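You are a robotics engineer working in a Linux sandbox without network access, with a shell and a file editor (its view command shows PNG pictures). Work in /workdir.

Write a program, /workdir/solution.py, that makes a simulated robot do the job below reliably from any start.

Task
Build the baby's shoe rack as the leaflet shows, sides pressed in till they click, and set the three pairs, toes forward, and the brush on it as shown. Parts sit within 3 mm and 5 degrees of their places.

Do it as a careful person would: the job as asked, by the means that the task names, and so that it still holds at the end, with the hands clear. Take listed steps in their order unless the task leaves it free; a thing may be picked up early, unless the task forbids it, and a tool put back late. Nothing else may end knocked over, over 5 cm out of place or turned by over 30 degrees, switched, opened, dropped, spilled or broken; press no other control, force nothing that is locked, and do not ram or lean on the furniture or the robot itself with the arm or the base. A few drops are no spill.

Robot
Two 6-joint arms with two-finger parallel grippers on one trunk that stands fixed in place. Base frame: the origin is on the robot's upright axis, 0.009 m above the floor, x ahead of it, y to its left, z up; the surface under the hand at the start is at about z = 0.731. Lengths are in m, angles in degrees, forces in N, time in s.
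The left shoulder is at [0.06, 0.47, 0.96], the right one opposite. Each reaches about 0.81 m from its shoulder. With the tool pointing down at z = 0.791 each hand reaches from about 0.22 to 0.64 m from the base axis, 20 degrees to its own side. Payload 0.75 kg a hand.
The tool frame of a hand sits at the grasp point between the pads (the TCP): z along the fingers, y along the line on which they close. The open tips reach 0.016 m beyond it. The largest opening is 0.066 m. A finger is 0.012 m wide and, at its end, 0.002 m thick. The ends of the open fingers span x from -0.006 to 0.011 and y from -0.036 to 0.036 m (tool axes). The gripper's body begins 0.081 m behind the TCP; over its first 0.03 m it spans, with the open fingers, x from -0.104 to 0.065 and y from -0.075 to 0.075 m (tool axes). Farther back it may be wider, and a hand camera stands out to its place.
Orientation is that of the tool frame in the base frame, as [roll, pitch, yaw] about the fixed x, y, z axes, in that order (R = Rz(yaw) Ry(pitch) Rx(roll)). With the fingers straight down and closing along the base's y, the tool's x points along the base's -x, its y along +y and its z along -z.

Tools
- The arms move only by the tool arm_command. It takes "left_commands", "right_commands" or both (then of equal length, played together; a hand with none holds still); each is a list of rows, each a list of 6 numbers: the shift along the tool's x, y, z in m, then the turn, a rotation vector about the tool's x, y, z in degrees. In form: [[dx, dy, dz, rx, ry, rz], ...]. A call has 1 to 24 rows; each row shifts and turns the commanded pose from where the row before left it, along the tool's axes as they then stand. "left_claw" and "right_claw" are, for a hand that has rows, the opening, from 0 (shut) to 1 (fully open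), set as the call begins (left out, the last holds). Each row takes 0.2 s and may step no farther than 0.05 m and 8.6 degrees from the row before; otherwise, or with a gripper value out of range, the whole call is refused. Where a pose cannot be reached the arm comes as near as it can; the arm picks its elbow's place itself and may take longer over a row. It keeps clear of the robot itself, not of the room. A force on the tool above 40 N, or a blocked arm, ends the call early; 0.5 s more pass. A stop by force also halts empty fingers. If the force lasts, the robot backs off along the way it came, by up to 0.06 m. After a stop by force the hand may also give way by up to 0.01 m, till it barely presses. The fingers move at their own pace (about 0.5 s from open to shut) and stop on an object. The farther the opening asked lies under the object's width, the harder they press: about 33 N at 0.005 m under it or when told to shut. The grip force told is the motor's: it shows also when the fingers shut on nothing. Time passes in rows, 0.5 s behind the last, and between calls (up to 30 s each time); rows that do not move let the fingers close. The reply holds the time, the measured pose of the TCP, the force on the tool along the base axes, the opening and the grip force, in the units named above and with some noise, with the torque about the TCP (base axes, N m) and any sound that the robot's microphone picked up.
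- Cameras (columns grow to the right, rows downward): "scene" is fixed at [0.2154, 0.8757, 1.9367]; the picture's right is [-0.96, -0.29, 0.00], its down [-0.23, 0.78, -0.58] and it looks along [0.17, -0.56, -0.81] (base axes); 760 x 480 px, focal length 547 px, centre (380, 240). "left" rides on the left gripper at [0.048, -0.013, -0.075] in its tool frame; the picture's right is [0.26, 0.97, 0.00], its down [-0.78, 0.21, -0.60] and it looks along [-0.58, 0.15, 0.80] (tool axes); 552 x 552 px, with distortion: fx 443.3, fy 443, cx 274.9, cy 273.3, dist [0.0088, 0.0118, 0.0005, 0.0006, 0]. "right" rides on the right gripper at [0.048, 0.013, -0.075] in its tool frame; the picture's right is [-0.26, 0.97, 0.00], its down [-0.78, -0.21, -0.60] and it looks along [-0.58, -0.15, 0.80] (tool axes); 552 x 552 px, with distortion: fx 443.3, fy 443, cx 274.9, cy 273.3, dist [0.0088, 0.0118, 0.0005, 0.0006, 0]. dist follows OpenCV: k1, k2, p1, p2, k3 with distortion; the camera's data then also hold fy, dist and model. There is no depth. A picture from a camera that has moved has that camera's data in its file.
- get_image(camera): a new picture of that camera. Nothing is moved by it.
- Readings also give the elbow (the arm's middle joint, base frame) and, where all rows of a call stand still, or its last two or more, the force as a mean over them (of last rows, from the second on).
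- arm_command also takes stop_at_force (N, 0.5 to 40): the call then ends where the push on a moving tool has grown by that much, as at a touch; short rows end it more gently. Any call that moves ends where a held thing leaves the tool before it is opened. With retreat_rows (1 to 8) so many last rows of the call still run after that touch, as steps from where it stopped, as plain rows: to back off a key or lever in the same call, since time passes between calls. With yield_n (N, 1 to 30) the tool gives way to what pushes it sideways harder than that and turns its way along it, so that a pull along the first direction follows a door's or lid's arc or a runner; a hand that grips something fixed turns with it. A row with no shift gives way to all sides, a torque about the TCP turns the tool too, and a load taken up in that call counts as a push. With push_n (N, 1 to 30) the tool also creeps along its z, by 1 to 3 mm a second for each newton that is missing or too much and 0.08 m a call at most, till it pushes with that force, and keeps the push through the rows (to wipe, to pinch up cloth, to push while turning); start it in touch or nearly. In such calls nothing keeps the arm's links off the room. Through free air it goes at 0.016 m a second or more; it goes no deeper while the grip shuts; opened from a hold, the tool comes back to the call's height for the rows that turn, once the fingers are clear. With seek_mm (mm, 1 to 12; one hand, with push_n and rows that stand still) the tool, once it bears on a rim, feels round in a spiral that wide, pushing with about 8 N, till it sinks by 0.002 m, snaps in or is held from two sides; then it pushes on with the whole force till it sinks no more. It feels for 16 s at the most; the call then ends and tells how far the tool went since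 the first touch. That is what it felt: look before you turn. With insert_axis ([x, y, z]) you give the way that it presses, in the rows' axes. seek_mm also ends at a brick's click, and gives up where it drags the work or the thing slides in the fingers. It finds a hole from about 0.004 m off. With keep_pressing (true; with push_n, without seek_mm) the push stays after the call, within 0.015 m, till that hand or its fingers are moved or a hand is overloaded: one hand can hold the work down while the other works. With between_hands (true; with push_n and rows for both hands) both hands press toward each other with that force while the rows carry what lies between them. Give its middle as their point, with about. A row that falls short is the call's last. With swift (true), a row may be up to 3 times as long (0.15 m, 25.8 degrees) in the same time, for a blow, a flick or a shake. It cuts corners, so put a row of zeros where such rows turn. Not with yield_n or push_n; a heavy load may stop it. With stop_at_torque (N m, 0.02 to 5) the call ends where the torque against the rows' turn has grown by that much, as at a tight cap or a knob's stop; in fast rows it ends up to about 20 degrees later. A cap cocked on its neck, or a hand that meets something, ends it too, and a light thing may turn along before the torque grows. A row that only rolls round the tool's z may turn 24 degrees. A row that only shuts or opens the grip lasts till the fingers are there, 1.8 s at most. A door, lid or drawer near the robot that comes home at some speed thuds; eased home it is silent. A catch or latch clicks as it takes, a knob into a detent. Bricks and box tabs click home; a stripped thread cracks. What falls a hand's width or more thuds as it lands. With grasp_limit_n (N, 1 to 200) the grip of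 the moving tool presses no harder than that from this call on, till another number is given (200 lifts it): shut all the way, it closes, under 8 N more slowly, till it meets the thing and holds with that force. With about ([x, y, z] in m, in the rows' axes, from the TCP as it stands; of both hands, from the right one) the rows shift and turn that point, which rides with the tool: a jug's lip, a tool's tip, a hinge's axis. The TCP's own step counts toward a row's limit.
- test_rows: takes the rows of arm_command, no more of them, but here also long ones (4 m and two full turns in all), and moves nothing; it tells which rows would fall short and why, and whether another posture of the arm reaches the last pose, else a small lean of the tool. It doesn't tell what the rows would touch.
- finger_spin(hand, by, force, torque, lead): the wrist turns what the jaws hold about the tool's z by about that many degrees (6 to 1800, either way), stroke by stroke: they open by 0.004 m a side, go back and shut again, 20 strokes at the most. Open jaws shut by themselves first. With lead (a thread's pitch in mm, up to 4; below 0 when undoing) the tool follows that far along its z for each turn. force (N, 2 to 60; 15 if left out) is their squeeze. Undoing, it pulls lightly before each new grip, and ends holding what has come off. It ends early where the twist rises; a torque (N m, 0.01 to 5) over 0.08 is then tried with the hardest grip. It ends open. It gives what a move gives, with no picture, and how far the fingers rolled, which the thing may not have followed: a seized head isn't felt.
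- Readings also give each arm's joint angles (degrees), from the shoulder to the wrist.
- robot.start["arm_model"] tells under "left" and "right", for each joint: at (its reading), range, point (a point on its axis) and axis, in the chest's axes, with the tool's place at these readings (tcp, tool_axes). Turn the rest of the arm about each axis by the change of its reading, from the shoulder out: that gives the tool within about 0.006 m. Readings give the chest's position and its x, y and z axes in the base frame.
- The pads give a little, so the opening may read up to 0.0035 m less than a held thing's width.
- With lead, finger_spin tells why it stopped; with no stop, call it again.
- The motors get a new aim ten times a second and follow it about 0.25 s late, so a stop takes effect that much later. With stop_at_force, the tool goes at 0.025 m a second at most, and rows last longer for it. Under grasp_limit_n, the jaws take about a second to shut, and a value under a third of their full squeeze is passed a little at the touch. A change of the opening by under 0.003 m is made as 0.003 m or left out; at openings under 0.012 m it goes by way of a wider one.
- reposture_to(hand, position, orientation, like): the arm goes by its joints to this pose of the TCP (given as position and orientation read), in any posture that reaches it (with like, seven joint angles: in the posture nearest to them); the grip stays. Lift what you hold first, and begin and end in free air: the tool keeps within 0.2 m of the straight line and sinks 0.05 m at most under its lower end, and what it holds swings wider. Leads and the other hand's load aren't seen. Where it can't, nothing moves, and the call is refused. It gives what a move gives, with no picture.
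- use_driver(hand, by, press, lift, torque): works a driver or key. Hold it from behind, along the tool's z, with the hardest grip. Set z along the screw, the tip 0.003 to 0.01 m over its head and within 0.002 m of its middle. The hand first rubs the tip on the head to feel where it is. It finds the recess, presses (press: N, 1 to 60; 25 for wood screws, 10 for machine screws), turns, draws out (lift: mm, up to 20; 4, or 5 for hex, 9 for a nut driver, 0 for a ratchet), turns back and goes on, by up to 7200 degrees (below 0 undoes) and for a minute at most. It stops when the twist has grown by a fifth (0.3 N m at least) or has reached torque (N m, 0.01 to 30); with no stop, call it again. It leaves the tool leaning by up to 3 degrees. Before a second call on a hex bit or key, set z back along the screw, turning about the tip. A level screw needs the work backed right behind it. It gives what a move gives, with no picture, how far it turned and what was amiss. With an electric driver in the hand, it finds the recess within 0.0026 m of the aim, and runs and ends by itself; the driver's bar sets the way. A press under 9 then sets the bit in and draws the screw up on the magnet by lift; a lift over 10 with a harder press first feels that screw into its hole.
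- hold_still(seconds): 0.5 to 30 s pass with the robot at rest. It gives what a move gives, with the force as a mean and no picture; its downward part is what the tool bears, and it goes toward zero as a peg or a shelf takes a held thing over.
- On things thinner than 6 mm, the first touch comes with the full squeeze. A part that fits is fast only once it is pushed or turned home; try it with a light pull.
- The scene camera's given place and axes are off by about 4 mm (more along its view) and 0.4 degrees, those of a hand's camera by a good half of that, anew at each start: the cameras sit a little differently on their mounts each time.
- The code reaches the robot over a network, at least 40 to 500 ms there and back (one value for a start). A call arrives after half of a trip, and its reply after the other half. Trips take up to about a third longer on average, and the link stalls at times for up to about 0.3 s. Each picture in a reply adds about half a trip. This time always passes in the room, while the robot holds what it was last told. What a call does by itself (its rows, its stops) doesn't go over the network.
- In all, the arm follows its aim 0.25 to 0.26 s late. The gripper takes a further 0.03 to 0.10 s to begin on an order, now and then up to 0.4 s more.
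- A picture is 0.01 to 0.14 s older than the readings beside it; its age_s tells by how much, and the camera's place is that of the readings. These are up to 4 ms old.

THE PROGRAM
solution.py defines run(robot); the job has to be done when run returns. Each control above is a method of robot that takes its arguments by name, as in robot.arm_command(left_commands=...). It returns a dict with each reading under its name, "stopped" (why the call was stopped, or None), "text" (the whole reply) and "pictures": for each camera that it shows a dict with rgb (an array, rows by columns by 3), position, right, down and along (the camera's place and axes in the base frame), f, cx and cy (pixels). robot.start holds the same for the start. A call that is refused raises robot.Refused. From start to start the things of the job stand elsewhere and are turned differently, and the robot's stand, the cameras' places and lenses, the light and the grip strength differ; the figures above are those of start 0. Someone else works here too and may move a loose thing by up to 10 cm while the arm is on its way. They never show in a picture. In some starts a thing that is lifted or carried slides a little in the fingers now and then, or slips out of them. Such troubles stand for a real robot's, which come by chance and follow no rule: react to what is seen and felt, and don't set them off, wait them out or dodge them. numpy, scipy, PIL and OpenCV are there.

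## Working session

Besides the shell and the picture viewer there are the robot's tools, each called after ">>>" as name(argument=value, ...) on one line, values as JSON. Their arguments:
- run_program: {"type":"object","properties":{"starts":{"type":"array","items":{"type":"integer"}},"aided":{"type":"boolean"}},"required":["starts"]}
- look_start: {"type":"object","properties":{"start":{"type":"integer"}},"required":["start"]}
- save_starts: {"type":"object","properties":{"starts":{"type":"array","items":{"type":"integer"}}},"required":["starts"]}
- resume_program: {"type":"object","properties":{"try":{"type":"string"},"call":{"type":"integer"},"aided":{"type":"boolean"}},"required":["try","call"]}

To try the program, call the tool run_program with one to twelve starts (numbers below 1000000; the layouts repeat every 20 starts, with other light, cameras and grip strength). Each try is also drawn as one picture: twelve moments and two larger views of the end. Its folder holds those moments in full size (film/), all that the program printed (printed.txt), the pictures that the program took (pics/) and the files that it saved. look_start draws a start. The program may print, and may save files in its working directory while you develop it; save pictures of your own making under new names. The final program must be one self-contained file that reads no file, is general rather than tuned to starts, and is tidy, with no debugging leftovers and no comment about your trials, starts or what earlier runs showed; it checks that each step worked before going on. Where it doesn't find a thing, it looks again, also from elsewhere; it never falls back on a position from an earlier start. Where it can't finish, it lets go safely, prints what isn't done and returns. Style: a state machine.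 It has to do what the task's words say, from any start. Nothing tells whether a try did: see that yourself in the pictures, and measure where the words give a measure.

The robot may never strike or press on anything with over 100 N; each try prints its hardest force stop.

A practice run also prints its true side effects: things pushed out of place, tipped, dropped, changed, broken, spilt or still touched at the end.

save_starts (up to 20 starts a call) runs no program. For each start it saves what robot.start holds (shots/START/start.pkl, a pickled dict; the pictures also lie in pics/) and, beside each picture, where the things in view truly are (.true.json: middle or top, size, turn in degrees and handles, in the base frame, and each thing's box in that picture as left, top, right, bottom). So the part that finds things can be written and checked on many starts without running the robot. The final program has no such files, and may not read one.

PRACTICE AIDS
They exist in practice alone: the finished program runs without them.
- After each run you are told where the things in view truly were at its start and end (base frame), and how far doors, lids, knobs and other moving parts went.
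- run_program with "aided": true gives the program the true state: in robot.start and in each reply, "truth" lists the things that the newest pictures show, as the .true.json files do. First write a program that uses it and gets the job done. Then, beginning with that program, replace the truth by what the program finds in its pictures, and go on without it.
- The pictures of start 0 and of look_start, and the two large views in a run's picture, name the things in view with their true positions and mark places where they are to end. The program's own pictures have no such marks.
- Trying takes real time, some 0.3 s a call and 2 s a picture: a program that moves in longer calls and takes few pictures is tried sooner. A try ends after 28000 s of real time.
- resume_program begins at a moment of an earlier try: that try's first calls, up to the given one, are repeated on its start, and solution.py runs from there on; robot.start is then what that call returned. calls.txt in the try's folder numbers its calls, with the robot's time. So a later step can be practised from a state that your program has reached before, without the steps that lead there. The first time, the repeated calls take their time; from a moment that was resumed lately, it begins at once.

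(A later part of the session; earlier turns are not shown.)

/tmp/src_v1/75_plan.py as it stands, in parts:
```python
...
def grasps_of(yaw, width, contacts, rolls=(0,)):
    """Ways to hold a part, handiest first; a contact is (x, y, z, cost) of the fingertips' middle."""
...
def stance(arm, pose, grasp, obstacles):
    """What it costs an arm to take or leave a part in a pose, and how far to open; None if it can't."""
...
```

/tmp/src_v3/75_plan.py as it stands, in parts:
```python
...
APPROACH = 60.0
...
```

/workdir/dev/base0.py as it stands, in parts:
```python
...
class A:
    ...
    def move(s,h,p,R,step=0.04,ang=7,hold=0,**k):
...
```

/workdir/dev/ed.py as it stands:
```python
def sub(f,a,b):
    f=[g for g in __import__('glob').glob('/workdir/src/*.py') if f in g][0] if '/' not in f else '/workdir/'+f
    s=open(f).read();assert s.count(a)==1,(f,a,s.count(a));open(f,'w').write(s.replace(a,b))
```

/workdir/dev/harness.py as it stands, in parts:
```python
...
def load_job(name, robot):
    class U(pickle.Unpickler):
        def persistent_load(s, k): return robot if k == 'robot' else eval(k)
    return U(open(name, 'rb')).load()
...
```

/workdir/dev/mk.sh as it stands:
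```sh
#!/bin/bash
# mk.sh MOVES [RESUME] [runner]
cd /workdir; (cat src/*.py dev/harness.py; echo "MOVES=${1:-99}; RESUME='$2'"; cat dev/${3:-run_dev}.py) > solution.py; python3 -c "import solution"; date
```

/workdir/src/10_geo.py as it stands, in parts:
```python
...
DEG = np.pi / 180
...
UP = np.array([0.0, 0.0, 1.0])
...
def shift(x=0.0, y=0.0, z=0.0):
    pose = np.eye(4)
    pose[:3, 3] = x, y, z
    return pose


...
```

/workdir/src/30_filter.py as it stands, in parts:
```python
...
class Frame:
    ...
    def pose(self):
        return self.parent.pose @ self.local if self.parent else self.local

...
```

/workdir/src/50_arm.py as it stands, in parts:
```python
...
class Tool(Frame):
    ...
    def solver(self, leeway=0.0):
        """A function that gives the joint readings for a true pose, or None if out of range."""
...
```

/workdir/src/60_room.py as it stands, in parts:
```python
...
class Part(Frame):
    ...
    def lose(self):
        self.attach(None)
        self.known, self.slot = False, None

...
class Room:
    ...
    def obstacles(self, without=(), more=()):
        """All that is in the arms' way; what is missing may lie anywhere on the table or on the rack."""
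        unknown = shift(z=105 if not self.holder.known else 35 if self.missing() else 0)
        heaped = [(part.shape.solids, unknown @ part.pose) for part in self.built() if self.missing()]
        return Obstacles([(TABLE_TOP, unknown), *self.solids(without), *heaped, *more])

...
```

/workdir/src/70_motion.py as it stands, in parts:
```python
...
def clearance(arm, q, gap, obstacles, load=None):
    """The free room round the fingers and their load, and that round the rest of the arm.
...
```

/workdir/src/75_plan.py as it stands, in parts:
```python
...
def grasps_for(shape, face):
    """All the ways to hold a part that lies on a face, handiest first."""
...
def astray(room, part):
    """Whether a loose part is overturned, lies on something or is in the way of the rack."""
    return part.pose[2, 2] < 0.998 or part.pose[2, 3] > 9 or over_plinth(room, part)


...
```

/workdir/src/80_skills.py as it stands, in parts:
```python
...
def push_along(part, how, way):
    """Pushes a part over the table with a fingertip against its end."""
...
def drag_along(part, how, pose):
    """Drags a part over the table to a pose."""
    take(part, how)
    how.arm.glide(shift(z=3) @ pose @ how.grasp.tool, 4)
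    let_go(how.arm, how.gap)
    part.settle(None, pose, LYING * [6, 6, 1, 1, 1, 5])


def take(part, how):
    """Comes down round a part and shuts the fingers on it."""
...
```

View /tmp/a.png

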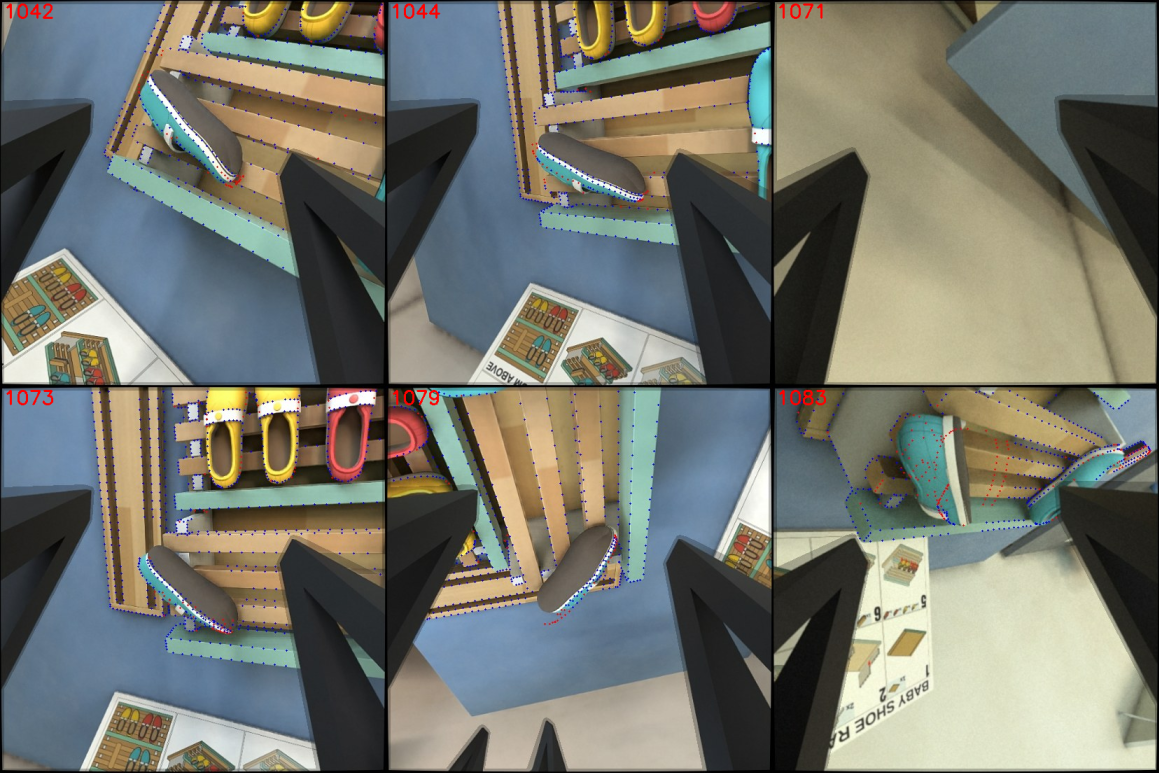

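```bash
cd /workdir/dev; cat lib.py; cat > p301.py <<'E'
from lib import *
job = load_job('/workdir/runs/047_start301/job1015.pkl', None); R = job.room
p = R.parts[17]; print(p.pose.round(2), p.face)
ob = R.obstacles([p])
import collections
def why(arm, pose, grasp, obstacles, height=APPROACH):
    tool, solve = pose @ grasp.tool, arm.tool.solver()
    low, top = solve(tool), pose[:3, :3] @ grasp.up
    if low is None: return 'ik low'
    way = UP if top[2] > 0.98 else top
    high = solve(shift(*height * way) @ tool)
    if high is None: return 'ik high'
    if np.abs(high - low).max() > 45 * DEG: return 'flip'
    f, b = clearance(arm, low, grasp.width + 4, obstacles)
    if f < 1.5: return 'fingers'
    if b < 4: return 'body'
    return 'ok' if stance(arm, pose, grasp, obstacles) else 'other'
for name, G in [('now', grasps_for(p.shape, p.face)),
   ('shallow', grasps_of(p.shape, p.face, 19, 37, 14, [(-25, 4.5*(2-p.face), 0)], 16)),
   ('roll', grasps_of(p.shape, p.face, 19, 37, 21, [(-25, 4.5*(2-p.face), 0)], 36))]:
    print(name, len(G), (p.pose[:3,:3] @ G[0].up).round(2))
    for arm in R.arms: print(arm.hand, collections.Counter(why(arm, p.pose, g, ob) for g in G))
E
python3 p301.py; sed -n 1,273p ../src/20_shapes.py | grep -n "class ShoeShape" -A95
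```

```text
import glob,pickle,time,sys
for f in sorted(glob.glob(__import__('os').environ.get('SRC','/workdir/src')+'/*.py'))+['/workdir/dev/harness.py']: exec(compile(open(f).read(),f,'exec'))
np.set_printoptions(suppress=True,linewidth=170,precision=3)
def fmt(x): return np.r_[x[:3],np.degrees(x[3:])].round(2)
def campose(p):
    M=shift(*np.array(p['position'])*1000);M[:3,:3]=Rotation.from_matrix(np.array([p['right'],p['down'],p['along']]).T).as_matrix();return M
def toolpose(r,h):
    M=shift(*np.array(r[h+'_position'])*1000);M[:3,:3]=Rotation.from_euler('xyz',r[h+'_orientation'],degrees=True).as_matrix();return M
def drawfit(im,f,sc=1):
    for p,h in zip(f.edges.pixel,f.hit): cv2.circle(im,(int((p[0]+.5)*sc),int((p[1]+.5)*sc)),1,(255,0,0) if h else (0,0,255),-1)
def tile(ims,cols,out='/tmp/a.png',sc=1):
    H=max(i.shape[0] for i in ims);W=max(i.shape[1] for i in ims)
    ims=[np.pad(i,((0,H-i.shape[0]),(0,W-i.shape[1]),(0,0))) for i in ims]
    while len(ims)%cols: ims.append(np.zeros_like(ims[0]))
    cv2.imwrite(out,cv2.resize(np.vstack([np.hstack(ims[i:i+cols]) for i in range(0,len(ims),cols)]),None,fx=sc,fy=sc,interpolation=cv2.INTER_AREA))
class Replay:
    class Refused(Exception): pass
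    def __init__(s,run):
        import json
        s.d=f'/workdir/runs/{run}';s.L=pickle.load(open(s.d+'/log.pkl','rb'));s.i=0;fs=sorted(glob.glob(s.d+'/pics/*.png'),key=lambda f:int(f.split('/')[-1].split('_')[0]))[3:];s.f={}
        for i,(n,k,r) in enumerate(s.L):
            if r['pictures']: s.f[i]=fs.pop(0)
        s.start=pickle.load(open(s.d+'/start.pkl' if os.path.exists(s.d+'/start.pkl') else f'/workdir/shots/{run.split("start")[1]}/start.pkl','rb'))
    def __getattr__(s,name):
        def call(**k):
            n,kk,r=s.L[s.i];assert n==name,(s.i,n,name)
            r={**r,'pictures':{c:{**p,'rgb':cv2.imread(s.f[s.i])[:,:,::-1]} for c,p in r['pictures'].items()}}
            s.i+=1;return r
        return call
import json
def truth(n):
    T={}
    for c in ['scene','left','right']:
        for t in json.load(open(f'/workdir/shots/{n%20}/pics/000_{c}.true.json'))['things']: T[(t['name'],tuple(t['centre']))]=t
    return list(T.values())
def mosaic(R,views,z=0,cell=2.5,parts=True):
    P=np.stack(np.broadcast_arrays(np.arange(1050,100,-cell)[:,None],np.arange(800,-750,-cell)[None],float(z)),-1);tot=0;W=1e-12
    for v in views:
        p=apply(inverse(v.pose),P);px=v.pixels(p);w=(sample(v.clear,px,cv2.INTER_NEAREST)*(p[...,2]>50)*(300*v.pose[2,3]/np.square(p).sum(2))**6)[...,None];tot=tot+w*sample(v.rgb,px);W=W+w
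    im=np.uint8(tot/W)[:,:,::-1].copy();f=lambda q:np.int32(np.c_[(800-q[:,1])/cell,(1050-q[:,0])/cell])
    for p in R.parts:
        if p.known and parts: cv2.polylines(im,[cv2.convexHull(f(apply(p.pose,corners(p.shape.bounds))))],True,(255,0,255))
    for x in range(200,1001,100):
        for y in range(-700,801,100): cv2.circle(im,tuple(f(apply(R.base.pose,[[x,y,0]]))[0].tolist()),1,(0,255,255) if y else (0,0,255),-1)
    return im
[[  0.44  -0.18   0.88 493.21]
 [ -0.12  -0.98  -0.14  91.1 ]
 [  0.89  -0.05  -0.45 121.4 ]
 [  0.     0.     0.     1.  ]] 3
now 130 [ 0.44 -0.12  0.89]
left Counter({'ik low': 99, 'ik high': 17, 'fingers': 14})
right Counter({'ik low': 124, 'ik high': 4, 'body': 2})
shallow 130 [ 0.44 -0.12  0.89]
left Counter({'ik low': 100, 'ik high': 16, 'fingers': 12, 'ok': 2})
right Counter({'ik low': 125, 'ik high': 3, 'body': 2})
roll 286 [ 0.44 -0.12  0.89]
left Counter({'ik low': 205, 'fingers': 33, 'ik high': 31, 'ok': 17})
right Counter({'ik low': 265, 'body': 10, 'ik high': 9, 'ok': 2})
90:class ShoeShape:
91-    """A shoe with its toe toward -y; the toe curves toward +x or -x as `curve` is 1 or -1."""
92-
93-    name, error = "shoe", ROUGH
94-
95-    def __init__(self, paint, curve, slimness=1.0):
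96-        self.paint, self.curve, self.slimness = paint, curve, slimness
97-        self.solids = np.array([[-14, -8, 0, 14, 51, 27], [2.5 * curve - 17.5, -36, 0, 2.5 * curve + 17.5, -8, 19],
98-                                [5.5 * curve - 11, -51, 0, 5.5 * curve + 11, -36, 20]])
99-        uppers, soles = self.solids.copy(), self.solids.copy()
100-        uppers[:, 2] = soles[:, 5] = 8, 7, 11
101-        self.boxes = np.vstack([uppers, soles, [-15, -9, 8, 15, -1, 29]])
102-        self.paints = np.array([paint] * 3 + [WHITE] * 4)
103-        self.bounds = np.array([2 * curve - 19, -52.5, 0, 2 * curve + 19, 52.5, 28])
104-        steps = np.arange(0, len(SHOE_SECTIONS) - 0.9, 1 / 3)
105-        upper, sole = (np.array([np.interp(steps, range(len(column)), column) for column in sections.T])[:, :, None]
106-                       for sections in (SHOE_SECTIONS, SOLE_SECTIONS))
107-        self.grid = self.arches(*upper, SHOE_STRAP[6])
108-        rims = [self.arches(*sole[:3], level, level, 1) for level in sole[3:]]
109-        self.band = np.array([np.vstack([rim[:, 0], rim[::-1, -1]]) for rim in rims])
110-        self.normal = unit(np.cross(np.gradient(self.grid, axis=0), np.gradient(self.grid, axis=1))) * curve
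111-        self.strap = self.arches(SHOE_STRAP[:2, None], *SHOE_STRAP[2:6], SHOE_STRAP[7])
112-
113-    def arches(self, y, middle, half, low, high, roundness):
114-        angle = np.linspace(0, np.pi, 15)
115-        x = middle + half * np.sign(np.cos(angle)) * np.abs(np.cos(angle)) ** roundness
116-        z = low + (high - low) * np.abs(np.sin(angle)) ** roundness
117-        return np.stack(np.broadcast_arrays(x * self.curve * self.slimness, y, z), -1)
118-
119-    @functools.cached_property
120-    def patches(self):
121-        """Points spread over the upper, less its opening, and along the band, with their normals and paints."""
122-        area = norm(np.cross(np.gradient(self.grid, axis=0), np.gradient(self.grid, axis=1))).ravel()
123-        point, normal = self.grid.reshape(-1, 3), self.normal.reshape(-1, 3)
124-        area[(np.abs(point[:, 0]) < 10) & (np.abs(point[:, 1] - 23) < 23)] = 0
125-        upper = np.random.default_rng(0).choice(len(area), 190, p=area / area.sum())
126-        paint = np.where(np.abs(point[upper, 1] - SHOE_STRAP[:2].mean()) < 4, WHITE, self.paint)
127-        band = self.band.mean(0)[::2]
128-        outward = unit(np.cross(np.gradient(band, axis=0), self.curve * UP))
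129-        return (np.float32([*point[upper], *band]), np.float32([*normal[upper], *outward]),
130-                np.r_[paint, [WHITE] * len(band)])
131-
132-    def behind_sole(self, points, eye):
133-        """Which points of the upper are hidden by the sole."""
134-        if eye[2] > 0:
135-            return np.zeros(len(points), bool)
136-        x, y, _ = (points + (eye - points) * (points[:, 2:] - 4) / (points[:, 2:] - eye[2])).T
137-        middle, half = (np.interp(y, SOLE_SECTIONS[:, 0], SOLE_SECTIONS[:, i], -9, -9) for i in (1, 2))
138-        return np.abs(x - self.curve * middle) < half + 1
139-
140-    def outline(self, eye):
141-        """The rim of the coloured upper as the eye sees it, and the edges of the strap and of the sole's band."""
142-        facing = (unit(eye - self.grid) * self.normal).sum(2)
143-        pieces = []
144-        for a, b in ((np.s_[:-1, :], np.s_[1:, :]), (np.s_[:, :-1], np.s_[:, 1:])):
145-            flips = facing[a] * facing[b] < 0
146-            share = (facing[a][flips] / (facing[a][flips] - facing[b][flips]))[:, None]
147-            point, out = (v[a][flips] * (1 - share) + v[b][flips] * share for v in (self.grid, self.normal))
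148-            seen = ~self.behind_sole(point, eye)
149-            pieces.append((point[seen], np.cross(out, eye - point)[seen], out[seen], self.paint))
150-        if unit(eye)[2] > 0.45:
151-            for side in (0, -1):
152-                seen, welt = facing[:, side] > 0, self.grid[:, side]
153-                pieces.append((welt[seen], np.gradient(welt, axis=0)[seen], self.normal[seen, side] - UP, self.paint))
154-        else:
155-            for rim, sign in zip(self.band, (-1, 1)):
156-                along = unit(np.gradient(rim, axis=0))
157-                seen = (np.cross(along, self.curve * UP) * unit(eye - rim)).sum(1) > 0.3
158-                pieces.append((rim[seen], along[seen], rim[seen] * 0 + sign * UP, WHITE))
159-        for arch, sign in zip(self.strap, (-1, 1)):
160-            along = unit(np.gradient(arch, axis=0))
161-            seen = (np.cross([0, self.curve, 0], along) * unit(eye - arch)).sum(1) > 0.45
162-            seen[[0, 7, -1]] = False
163-            pieces.append((arch[seen], along[seen], arch[seen] * 0 + [0, sign, 0], WHITE))
164-        point, along, out = (np.vstack([piece[i] for piece in pieces]) for i in range(3))
165-        paint = np.concatenate([np.full(len(piece[0]), piece[3]) for piece in pieces])
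166-        return Record(point=point, probe=point, along=unit(along), out=out, paint=paint,
167-                      crease=np.zeros(len(point), bool))
168-
169-
170-def bar_shape(name, height, paint):
171-    rounded = (1.5, 1.0, 1.0)
172-    return BoxShape(name, (-125, 125, -8, 8, 8, height, paint, rounded),
173-                    *[(x0, x1, -8, 8, 0, 8, paint, rounded)
174-                      for x0, x1 in ((-125, -110.5), (-99.5, 99.5), (110.5, 125))])
175-
176-
177-def side_boxes(x=0.0, z=0.0):
178-    ends = sorted([-130, 0, 0, 130] + [y + half for y in NOTCH_Y for half in (-8.5, 8.5)])
179-    low, high = z + np.array(STEP_HEIGHT) - 8
180-    teeth = [(y0, y1, (low, high)[y1 > 0], z + STEP_HEIGHT[y1 > 0], WHITE, (2.5, 0.3, 0.3))
181-             for y0, y1 in zip(ends[::2], ends[1::2])]
182-    plates = [(-130, 130, z, low, WHITE, SHARP), (0, 130, low, high, WHITE, SHARP)]
183-    return [(x - 5, x + 5, *box) for box in plates + teeth]
184-
185-
```

```bash
cd /workdir/dev; python3 - <<'E'
from ed import sub
sub('75_plan', """        kinds = [(19, 37, 21, [(-25, 4.5 * (2 - face), 0)], 16)]
""", """        kinds = [(19, 37, depth, [(-25, 4.5 * (2 - face), cost)], 36) for depth, cost in ((21, 0), (15, 2))]
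""")
sub('75_plan', "MOST_SHIFTS = 9", "MOST_SHIFTS = 12")
sub('90_job', """        push_along(move.part, move.take, (move.leave.pose - move.take.pose)[:3, 3])
        move.part.failed_grasps = []
        return "check"
""", """        push_along(move.part, move.take, (move.leave.pose - move.take.pose)[:3, 3])
        return "after_slide"
""")
sub('90_job', """        drag_along(move.part, move.take, move.leave.pose)
        move.part.failed_grasps = []
        return "check"
""", """        drag_along(move.part, move.take, move.leave.pose)
        return "after_slide"

    def after_slide(self):
        \"\"\"A part that wasn't slid flat over the table may have tumbled, and is looked for afresh.\"\"\"
        part = self.move.part
        part.failed_grasps = []
        if astray(self.room, part):
            part.lose()
        return "check" if part.known else "choose"
""")
E
./mk.sh 40 046_start301/end.pkl run_301; cat ../src/70_motion.py
```

```text
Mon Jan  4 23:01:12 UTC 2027


# ------------------------------------------------------- moving and looking

OWN_BODY = Obstacles([(FIXTURES[:4], np.eye(4))])


def clearance(arm, q, gap, obstacles, load=None):
    """The free room round the fingers and their load, and that round the rest of the arm.

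    The robot keeps its distance from itself by its readings, so these have to leave room too.
    """
    points = np.vstack([*finger_points(FINGER_SKIN, gap), *([] if load is None else [load])])
    centres, radii = arm.spheres(q)
    distance = obstacles.distance(np.vstack([centres, apply(arm.tool.frames(q)[6], points)]))
    fingers, body = distance[len(radii):].min(), (distance[:len(radii)] - radii).min()
    if centres[:len(GRIPPER), 0].min() < 300:
        read = shift(*SHOULDER[arm.hand]) @ links(q)[6]
        distance = OWN_BODY.distance(apply(read, np.vstack([GRIPPER[:, :3], points[:2 * len(FINGER_SKIN)]])))
        fingers = min(fingers, distance[len(GRIPPER):].min() - 9)
        body = min(body, (distance[:len(GRIPPER)] - GRIPPER[:, 3]).min() - 15)
    return fingers, body


def between(first, second):
    """The least room between two sets of spheres, each given as centres and radii."""
    return (norm(first[0][:, None] - second[0]) - first[1][:, None] - second[1]).min()


def bulk(arm, q):
    """Spheres round an arm and all that its fingers may reach."""
    centres, radii = arm.spheres(q)
    return np.vstack([centres, apply(arm.tool.frames(q)[6], [0, 0, -30])]), np.append(radii, 58)


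def leeway_of(arm, gap=OPEN, apart=15):
    """A function that tells the least free room of an arm in a posture, counting the other arm as `apart` nearer."""
    obstacles, other = arm.room.obstacles([arm.held]), arm.room.other(arm)
    load = apply(arm.held.local, skin(arm.held.shape)) if arm.held else None
    theirs, gap = bulk(other, other.tool.q), arm.gap if arm.held else gap
    return lambda q: min(*clearance(arm, q, gap, obstacles, load), between(bulk(arm, q), theirs) - apart)


def raised(arm, q, level, retreat):
    """The posture `q` with the tool lifted to a level and drawn in, farther than asked if need be."""
    pose, solve = arm.tool.frames(q)[6], arm.tool.solver(DEG)
    inward = unit((SHOULDER[arm.hand] - pose[:3, 3]) * [1, 1, 0])
    for draw in range(retreat, retreat + 121, 15) if pose[2, 3] < level or retreat else ():
        lifted = solve(shift(*draw * inward + max(level - pose[2, 3], 0) * UP) @ pose)
        if lifted is not None and np.abs(lifted - q).max() < 80 * DEG:
            return lifted
    return q


def detours(arm, ends):
    """Yields pairs of postures to pass between two ends: up, over and down at first, then at random."""
    for retreat, level in itertools.product((0, 100, 220), (0, 100, 140, 180, 230, 280, 340)):
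        start, goal = (raised(arm, q, level, retreat) for q in ends)
        yield from ([ends[0], goal], [start, ends[1]], [start, goal])[0 if arm.held and level else 2:]
    random = arm.room.random
    for _ in range(150):
        yield [np.clip(q + random.uniform(0, 0.7) * (arm.rest - q + random.normal(0, 0.4, 6)), JOINT_LOW, JOINT_HIGH)
               for q in ends]


def route(arm, goal, gap=OPEN):
    """A free way to a posture, as low as may be and with a load over the table; None if there is none."""
    leeway, start = leeway_of(arm, gap), arm.target
    ends = [(arm.tool.frames(q)[6, :3, 3], leeway(q)) for q in (start, goal)]
    brink = arm.held and min(70, *arm.room.inland(np.array([end for end, _ in ends])) - 15)

    def free(q):
        spot = arm.tool.frames(q)[6, :3, 3]
        if arm.held and arm.room.inland(spot[None])[0] < brink:
            return False
        return leeway(q) > min(20, *(room - 2 + 0.15 * norm(spot - end) for end, room in ends))

    for between in detours(arm, (start, goal)) if ends[1][1] > 0 else ():
        stops = [start, *between, goal]
        if all(free(q) for a, b in zip(stops, stops[1:])
               for q in np.linspace(a, b, int(norm((b - a) * [600, 600, 400, 200, 250, 140]) / 22) + 2)[1:]):
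            return [b for a, b in zip(stops, stops[1:]) if b is not a for _ in range(2)] or [goal]
    return None


def travel(arm, goal, gap=OPEN):
    """Takes an arm to a posture; empty fingers go to the opening `gap`."""
    path, other = route(arm, goal, gap), arm.room.other(arm)
    if path is None and not other.held and other.target is not other.rest and goal is not arm.rest:
        travel(other, other.rest)
        path = route(arm, goal, gap)
    if path is None:
        raise Trouble(f"no free way for the {arm.hand} arm")
    if not arm.held and arm.gap > gap + 3:
        arm.grip(gap)
    arm.follow(path, None if arm.held else gap)
    arm.lessons = 0


def clear_way(how):
    """Sends the other arm off if it is idle and near to where a stance would be."""
    other = how.arm.room.other(how.arm)
    if not other.held and between(bulk(how.arm, how.q), bulk(other, other.tool.q)) < 40:
        travel(other, other.rest)


def vantages(arm, targets, distances, count, lowest=35):
    """Yields free postures that aim the hand's camera at one of the targets, with what it would see.

    While one is being looked at, the arm is supposed to be in it.
    """
    random, solve, leeway = arm.room.random, arm.tool.solver(), leeway_of(arm)
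    to_tool, postures = inverse(arm.camera.frame.local), []
    for _ in range(60 * count):
        azimuth, roll = random.uniform(-np.pi, np.pi, 2)
        q = solve(shift(*targets[random.integers(len(targets))]) @ turn(2, azimuth)
                  @ turn(1, random.uniform(90 + lowest, 175) * DEG) @ turn(2, roll)
                  @ shift(z=-random.uniform(*distances)) @ turn(0, random.uniform(-20, 4) * DEG) @ to_tool)
        if q is not None and abs(q[3]) < 100 * DEG and q[4] > 18 * DEG and -95 * DEG < q[0] * arm.sign < 40 * DEG:
            postures.append(q)
            if len(postures) == 2 * count:
                break
    now, view = arm.tool.q, copy.copy(arm.camera.view)
    try:
        for q in itertools.islice((q for q in postures if leeway(q) > 30), count):
            arm.tool.q = q
            view.follow_camera()
            arm.room.hide_robot(view)
            yield q, view
    finally:
        arm.tool.q = now


def foresee(room, view, parts):
    """The belief as it would be after these parts were found in a view."""
    belief = copy.deepcopy(room.belief)
    for part in parts:
        pose, jacobian = part.relative(view.camera.frame)
        if view.shows(apply(pose, corners(part.shape.bounds))):
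            edges = expected_edges(view, part.shape, pose, room.bodies(view, [part]))
            if plainness(edges).sum() > 18:
                information = edges.motion.T * plainness(edges) @ edges.motion / (0.4 + 0.01 * len(edges.pixel))
                belief.fuse(jacobian, softening(information, part.shape) @ information, np.zeros(6))
    return belief


def look_from_best(options):
    """Takes a picture from the best of (score, arm, posture) that can be got to, if any."""
    for _, arm, q in sorted(options, key=lambda option: 0.05 * norm(option[2] - option[1].target) - option[0]):
        path = route(arm, q)
        if path:
            arm.follow(path, OPEN)
            return arm.room.observe(arm.camera)
    return None


def calibrate(arm):
    """Looks at the plinth from many sides, which tells the errors of the arm and its camera."""
    room, views = arm.room, []
    for _ in range(14):
        reach = 0 if len(views) < 2 else 70
        targets = apply(room.plinth.pose, corners([-reach, -reach, 16, reach, reach, 16]))
        options = []
        for q, view in vantages(arm, targets, (340, 430) if len(views) < 2 else (270, 380), 25, 50):
            if arm.tool.pose[2, 3] > 170:
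                pose, jacobian = room.plinth.relative(arm.camera.frame)
                seen = plainness(expected_edges(view, PLINTH, pose, [])).sum()
                news = np.linalg.slogdet(jacobian @ room.belief.cov @ jacobian.T + np.diag(np.square(2 * FINE)))
                options.append((min(seen, 100) / 8 + (news[1] if views else 0), arm, q))
        view = look_from_best(options)
        if view and view.fits[room.plinth] and view.fits[room.plinth].good:
            views.append(view)
        if len(views) == 7:
            return views
    raise Trouble(f"the {arm.hand} camera doesn't find the plinth")


def sweep(room, views, wanted, most, level=15):
    """Adds views until the wanted cells of the map have been seen well enough."""
    plane = np.dstack([MAP, np.full(MAP.shape[:2], level)])[::5, ::5]
    lack = np.maximum(0.5 * wanted[::5, ::5] - sum(room.sight(view, plane) for view in views), 0)
    for _ in range(most):
        if not (lack > 0.2).any():
            break
        options = [(np.minimum(room.sight(view, plane), lack).sum() / 20, arm, q) for arm in room.arms if not arm.held
                   for q, view in vantages(arm, plane[lack > 0.2], (290, 420), 25, 50)
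                   if arm.tool.pose[2, 3] > 170 and arm.tool.pose[0, 3] < 640]
        view = look_from_best([option for option in options if option[0] > 0.25])
        if not view:
            break
        views.append(view)
        lack = np.maximum(lack - room.sight(view, plane), 0)
    return views


def look_round(room, points):
    """Takes close views of some points, each from as new a side as can be."""
    views, middle, size = [], points.mean(0), norm(np.ptp(points, axis=0))

    def worth(view):
        sighted = apply(inverse(view.pose), points)
        pixels, side = view.pixels(sighted), unit(view.pose[:3, 3] - middle)
        bare = cast(view.rays(pixels), room.bodies(view))[0] > sighted[:, 2] - 5
        return 3 * (bare * sample(view.clear, pixels, cv2.INTER_NEAREST)).mean() \
            + min([1] + [norm(side - unit(earlier.pose[:3, 3] - middle)) for earlier in views])

    for _ in range(3):
        view = look_from_best([(worth(view), arm, q) for arm in room.arms if not arm.held
                               for q, view in vantages(arm, [middle], (170 + size / 4, 260 + size / 3), 40, 30)])
        views += [view] if view else []
    return views


def inspect(room, part, tolerance, reference=None, arms=None, most=4):
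    """Looks at a part until its pose is known well enough; False if it isn't seen where it should be."""
    size = norm(np.ptp(corners(part.shape.bounds), axis=0))
    targets = apply(part.pose, (skin(part.shape) + 2 * middle_of(part.shape)) / 3)
    seen = misses = 0
    for _ in range(most):
        jacobian, options = part.relative(reference)[1], []
        for arm in arms or [arm for arm in room.arms if not arm.held]:
            for q, view in vantages(arm, targets, (130 + size / 5, 260 + size / 3), 40, 20):
                belief = foresee(room, view, {part: 0, room.plinth: 0})
                options.append((-np.log(max(scatter(part.shape, jacobian @ belief.cov @ jacobian.T), 0.7 * tolerance)),
                                arm, q))
        view = look_from_best(options)
        fit = view and view.fits[part]
        seen, misses = seen + bool(fit and fit.good), misses + bool(fit and fit.absent)
        if misses > seen + 1 or seen > misses and part.scatter(reference) < tolerance:
            break
    return seen > misses
```

>>> resume_program(try="045_start301", call=1001, aided=true)

```text
start 301: the simulator could not run this start; take another
```

>>> resume_program(try="045_start301", call=1001, aided=true)

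```text
start 301: the program ran to its end; ended at 2013 s after 193 calls; force stops 0; side effects: none; picture: runs/049_start301/film.png
truly, at the start (base frame, m): rack plinth middle [0.428, 0.081, 0.751], turned -74.0 degrees; rack slat middle [0.234, 0.356, 0.751], turned -79.0 degrees; rack slat middle [0.283, 0.356, 0.751], turned -82.0 degrees; rack slat middle [0.375, 0.381, 0.751], turned -81.0 degrees; heel rail middle [0.331, 0.366, 0.759], turned -74.0 degrees; rack slat middle [0.414, 0.376, 0.751], turned -78.0 degrees; rack slat middle [0.455, 0.372, 0.751], turned -82.0 degrees; rack slat middle [0.601, 0.41, 0.751], turned 99.0 degrees; heel rail middle [0.507, 0.379, 0.759], turned -75.0 degrees; pram shoe middle [0.676, -0.115, 0.757], turned 172.0 degrees; pram shoe middle [0.465, -0.376, 0.757], turned 108.0 degrees; pram shoe middle [0.387, -0.215, 0.757], turned 93.0 degrees; pram shoe middle [0.451, -0.284, 0.757], turned 90.0 degrees; pram shoe middle [0.582, -0.221, 0.757], turned -138.0 degrees; pram shoe middle [0.635, -0.368, 0.757], turned -96.0 degrees; small shoe brush middle [0.633, 0.155, 0.756], turned 97.0 degrees
truly, at the end (base frame, m): rack plinth middle [0.428, 0.081, 0.751], turned -74.0 degrees; rack slat middle [0.448, 0.087, 0.835], turned 106.0 degrees; rack slat middle [0.509, 0.105, 0.835], turned 106.0 degrees; rack slat middle [0.478, 0.096, 0.835], turned -74.0 degrees; heel rail middle [0.415, 0.077, 0.788], turned 106.0 degrees; rack slat middle [0.323, 0.05, 0.78], turned 106.0 degrees; rack slat middle [0.353, 0.059, 0.78], turned 106.0 degrees; rack slat middle [0.384, 0.069, 0.78], turned -74.0 degrees; heel rail middle [0.54, 0.113, 0.843], turned -74.0 degrees; pram shoe middle [0.336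, 0.13, 0.802], turned 105.0 degrees; pram shoe middle [0.348, 0.088, 0.802], turned 107.0 degrees; pram shoe middle [0.362, 0.033, 0.802], turned 107.0 degrees; pram shoe middle [0.374, -0.008, 0.802], turned 107.0 degrees; pram shoe middle [0.459, 0.165, 0.857], turned 105.0 degrees; pram shoe middle [0.472, 0.122, 0.857], turned 105.0 degrees; small shoe brush middle [0.491, 0.047, 0.856], turned 106.0 degrees
The rack is built and filled.
placed 17 moves 32 troubles 1
```

```bash
cd /workdir; grep -v "view\|  *rack \|home" runs/049_start301/notes.txt | cut -c1-200 | head -70
```

```text
[1003] == search t=1656
[1009] rough shoe [494.71 96.47 117.63] 1.0271891
[1016] rough shoe [494.89 95.32 118.44] 1.824184
[1016] finds (0.77 0.74 True) (0.76 0.73 True) (0.76 0.73 True)
[1016] FOUND shoe [494.19 91.18 120.7 145.31 -18.17 95.95] face 3
[1016] == hand_over t=1683 cpu=17 shoe 17 left lean-170 roll-60 at[ -8. -25. 13.] cost 6.24 from [494. 91. 121.] to [402. 73. 222.]
[1029] take at grasp [ 0.2 0.29 3.23 -0.5 0.03 0.16] [ 3.79 -2.92 -0.66]
[1030] closed 28.10 of 30.44
[1030] in hand [ 2.66 -0.72 -1.54 0.22 0.46 -0.1 ] 1.82 gap 28.10
[1032] in hand [ 2.76 -0.76 -1.36 0.27 0.45 -0.98] 1.83 gap 28.10
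[1032] meet [ 476.09 -128.22 174.99] lean-0 roll0 at[ 0. 27. 11.] [-0.9 -0.08 0.43] [ 0.36 -0.7 0.62] 2.10
[1035] in hand [ 2.5 -0.79 -1.24 0.31 0.5 -0.89] 1.87 gap 28.10
[1047] take at grasp [ 0.35 -0.22 0.67 -0.52 0.29 0.13] [ 0.05 -0.25 1.11]
[1048] closed 26.40 of 28.50
[1049] in hand [-1.11 0.6 -0.05 1.29 -0.25 0.6 ] 1.00 gap 26.40
[1053] in hand [-1.1 0.17 1.8 -0.26 0.63 0.87] 1.10 gap 23.90
[1053] == carry t=1758 cpu=24 shoe 17 right lean-0 roll-1 at[ 1. 27. 9.] cost 0.00 from [ 471. -132. 170.] to [ 487. -418. 0.]
[1054] in hand [-1.09 0.21 1.71 -0.27 0.59 0.88] 1.43 gap 23.90
[1055] EXTRA {'stopped': 'stopped in row 8 (right hand): the held thing left the tool; the commanded pose is now the measured one', 'stopped in row 8 (right hand)': 'the held thing left the tool; the 
[1055] TROUBLE carry the right arm was stopped: stopped in row 8 (right hand): the held thing left the tool; the commanded pose is now the measured one
[1058] == search t=1765
[1065] rough shoe [ 484.95 -334.53 1.78] 1.5718715
[1071] rough shoe [ 486.12 -334.78 1.39] 3.2337768
[1071] finds (1.20 0.88 False) (1.19 0.89 False) (1.18 0.89 False)
[1071] FOUND shoe [ 487.77 -335.52 0. 0. 0. 160.47] face 0
[1071] == carry t=1792 cpu=36 shoe 17 right lean30 roll0 at[ 0. 12. 11.] cost 7.19 from [ 488. -336. 0.] to [502. 18. 100.]
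[1084] take at grasp [-0.36 -0.6 -0.4 0.24 -0.22 0.12] [-1.53 -1.06 0.64]
[1085] closed 28.10 of 28.50
[1086] in hand [ 0.93 0.46 -0.22 0.03 -0.9 -0.49] 1.41 gap 28.10
[1088] in hand [ 1.11 0.14 -0.66 -0.33 -1.47 -0.67] 1.59 gap 28.10
[1092] in hand [ 1.19 0.25 -0.28 -0.26 -1.8 -0.76] 1.60 gap 28.10
[1097] in hand [ 1.27 0. -0.5 -0.49 -1.99 -0.79] 1.55 gap 28.10
[1097] over 1.08
[1098] lowered -0.26 [-0.52 -0.13 -0.27 0.03 -0.15 -0.01] [0.2 0.44 1.62]
[1102] LEFT shoe [-1.23 0.09 -0.01 -0. -0.02 0.21] 0.70
[1102] == carry t=1850 cpu=38 shoe 17 left lean20 roll8 at[ 0. 12. 9.] cost 1.46 from [502. 20. 100.] SLOT [-26. 53. 100.]
[1116] take at grasp [ 0.17 0.56 -0.88 0.27 0.11 -0.18] [ 0.82 -1. 1.27]
[1117] closed 28.30 of 29.31
[1117] in hand [ 0.1 0.1 -0.88 -0.07 -0.19 -0.27] 1.89 gap 28.30
[1119] in hand [-0.16 -0.53 0.36 -0.33 0.5 -2. ] 2.06 gap 28.30
[1121] in hand [-0.19 -0.63 0.52 -0.53 0.56 -2.08] 2.17 gap 28.30
[1127] inspected [-0.29 -0.73 1.94 -2.1 4.24 -1.57] 1.04
[1135] in hand [-0.39 -0.88 2.05 -2.09 5.1 -1.4 ] 0.93 gap 28.30
[1135] over 0.63
[1140] lowered 0.60 [ 0.59 -0.9 0.6 -0.01 -0.01 0.04] [-0.44 0.05 1.23]
[1144] PLACED shoe [ 0.88 -0.6 -0.07 -0.02 -0.04 -0.89] 0.57
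[1148] == carry t=1931 cpu=43 brush 19 left lean20 roll0 at[ 0. 0. 18.] cost 0.90 from [350. 579. -0.] SLOT [ 50. 52. 100.]
[1160] take at grasp [ 2.32 -1.69 2.48 0.3 0.62 0.2 ] [-0.68 -0.29 0.76]
[1161] closed 20.90 of 22.00
[1162] in hand [-0.12 3.32 1.46 0.64 0.43 0.13] 1.39 gap 20.90
[1164] in hand [-0.05 2.68 0.99 0.55 0.22 0.26] 1.77 gap 20.90
[1167] in hand [0.06 3.39 1.36 0.58 0.05 0.35] 2.05 gap 20.90
[1171] inspected [ 0.88 3.44 0.89 0.86 -0.99 0.81] 1.16
[1177] in hand [ 1.34 3.57 0.77 1.14 -2.13 0.9 ] 1.03 gap 20.90
[1177] over 0.84
[1178] lowered -0.19 [ 0.09 0.25 -0.18 -0.01 -0.36 -0.05] [ 3.67 -4.58 -0.53]
[1184] PLACED brush [-0.97 0.6 -0.08 0.03 -0.02 0.05] 0.56
```

```bash
cd /workdir; cp -r src backup/src_v11; cd dev; python3 final.py; cp ../solution.py ../backup/final_v3.py; wc -l ../solution.py; grep -n "note(\|pickle\|open(" ../solution.py | head; ls ../runs | sed 's/.*start//' | sort -n | uniq | tr '\n' ' '
```

```text
2641 lines; long: []
used once: ['run']
attributes never read: []
unused in outline {'eye'}
undefined: set()
2640 ../solution.py
0 1 2 3 6 7 8 9 12 13 14 18 27 100 101 102 103 104 105 107 108 109 110 111 112 113 114 115 116 117 118 120 122 141 143 145 146 147 148 149 150 151 152 155 156 158 159 200 202 204 206 210 211 213 214 216 217 218 219 221 223 225 227 228 229 231 232 234 238 240 242 244 246 250 251 253 254 255 256 257 259 301 303 305 307 308 309 311 312 315 320 330 336 
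```

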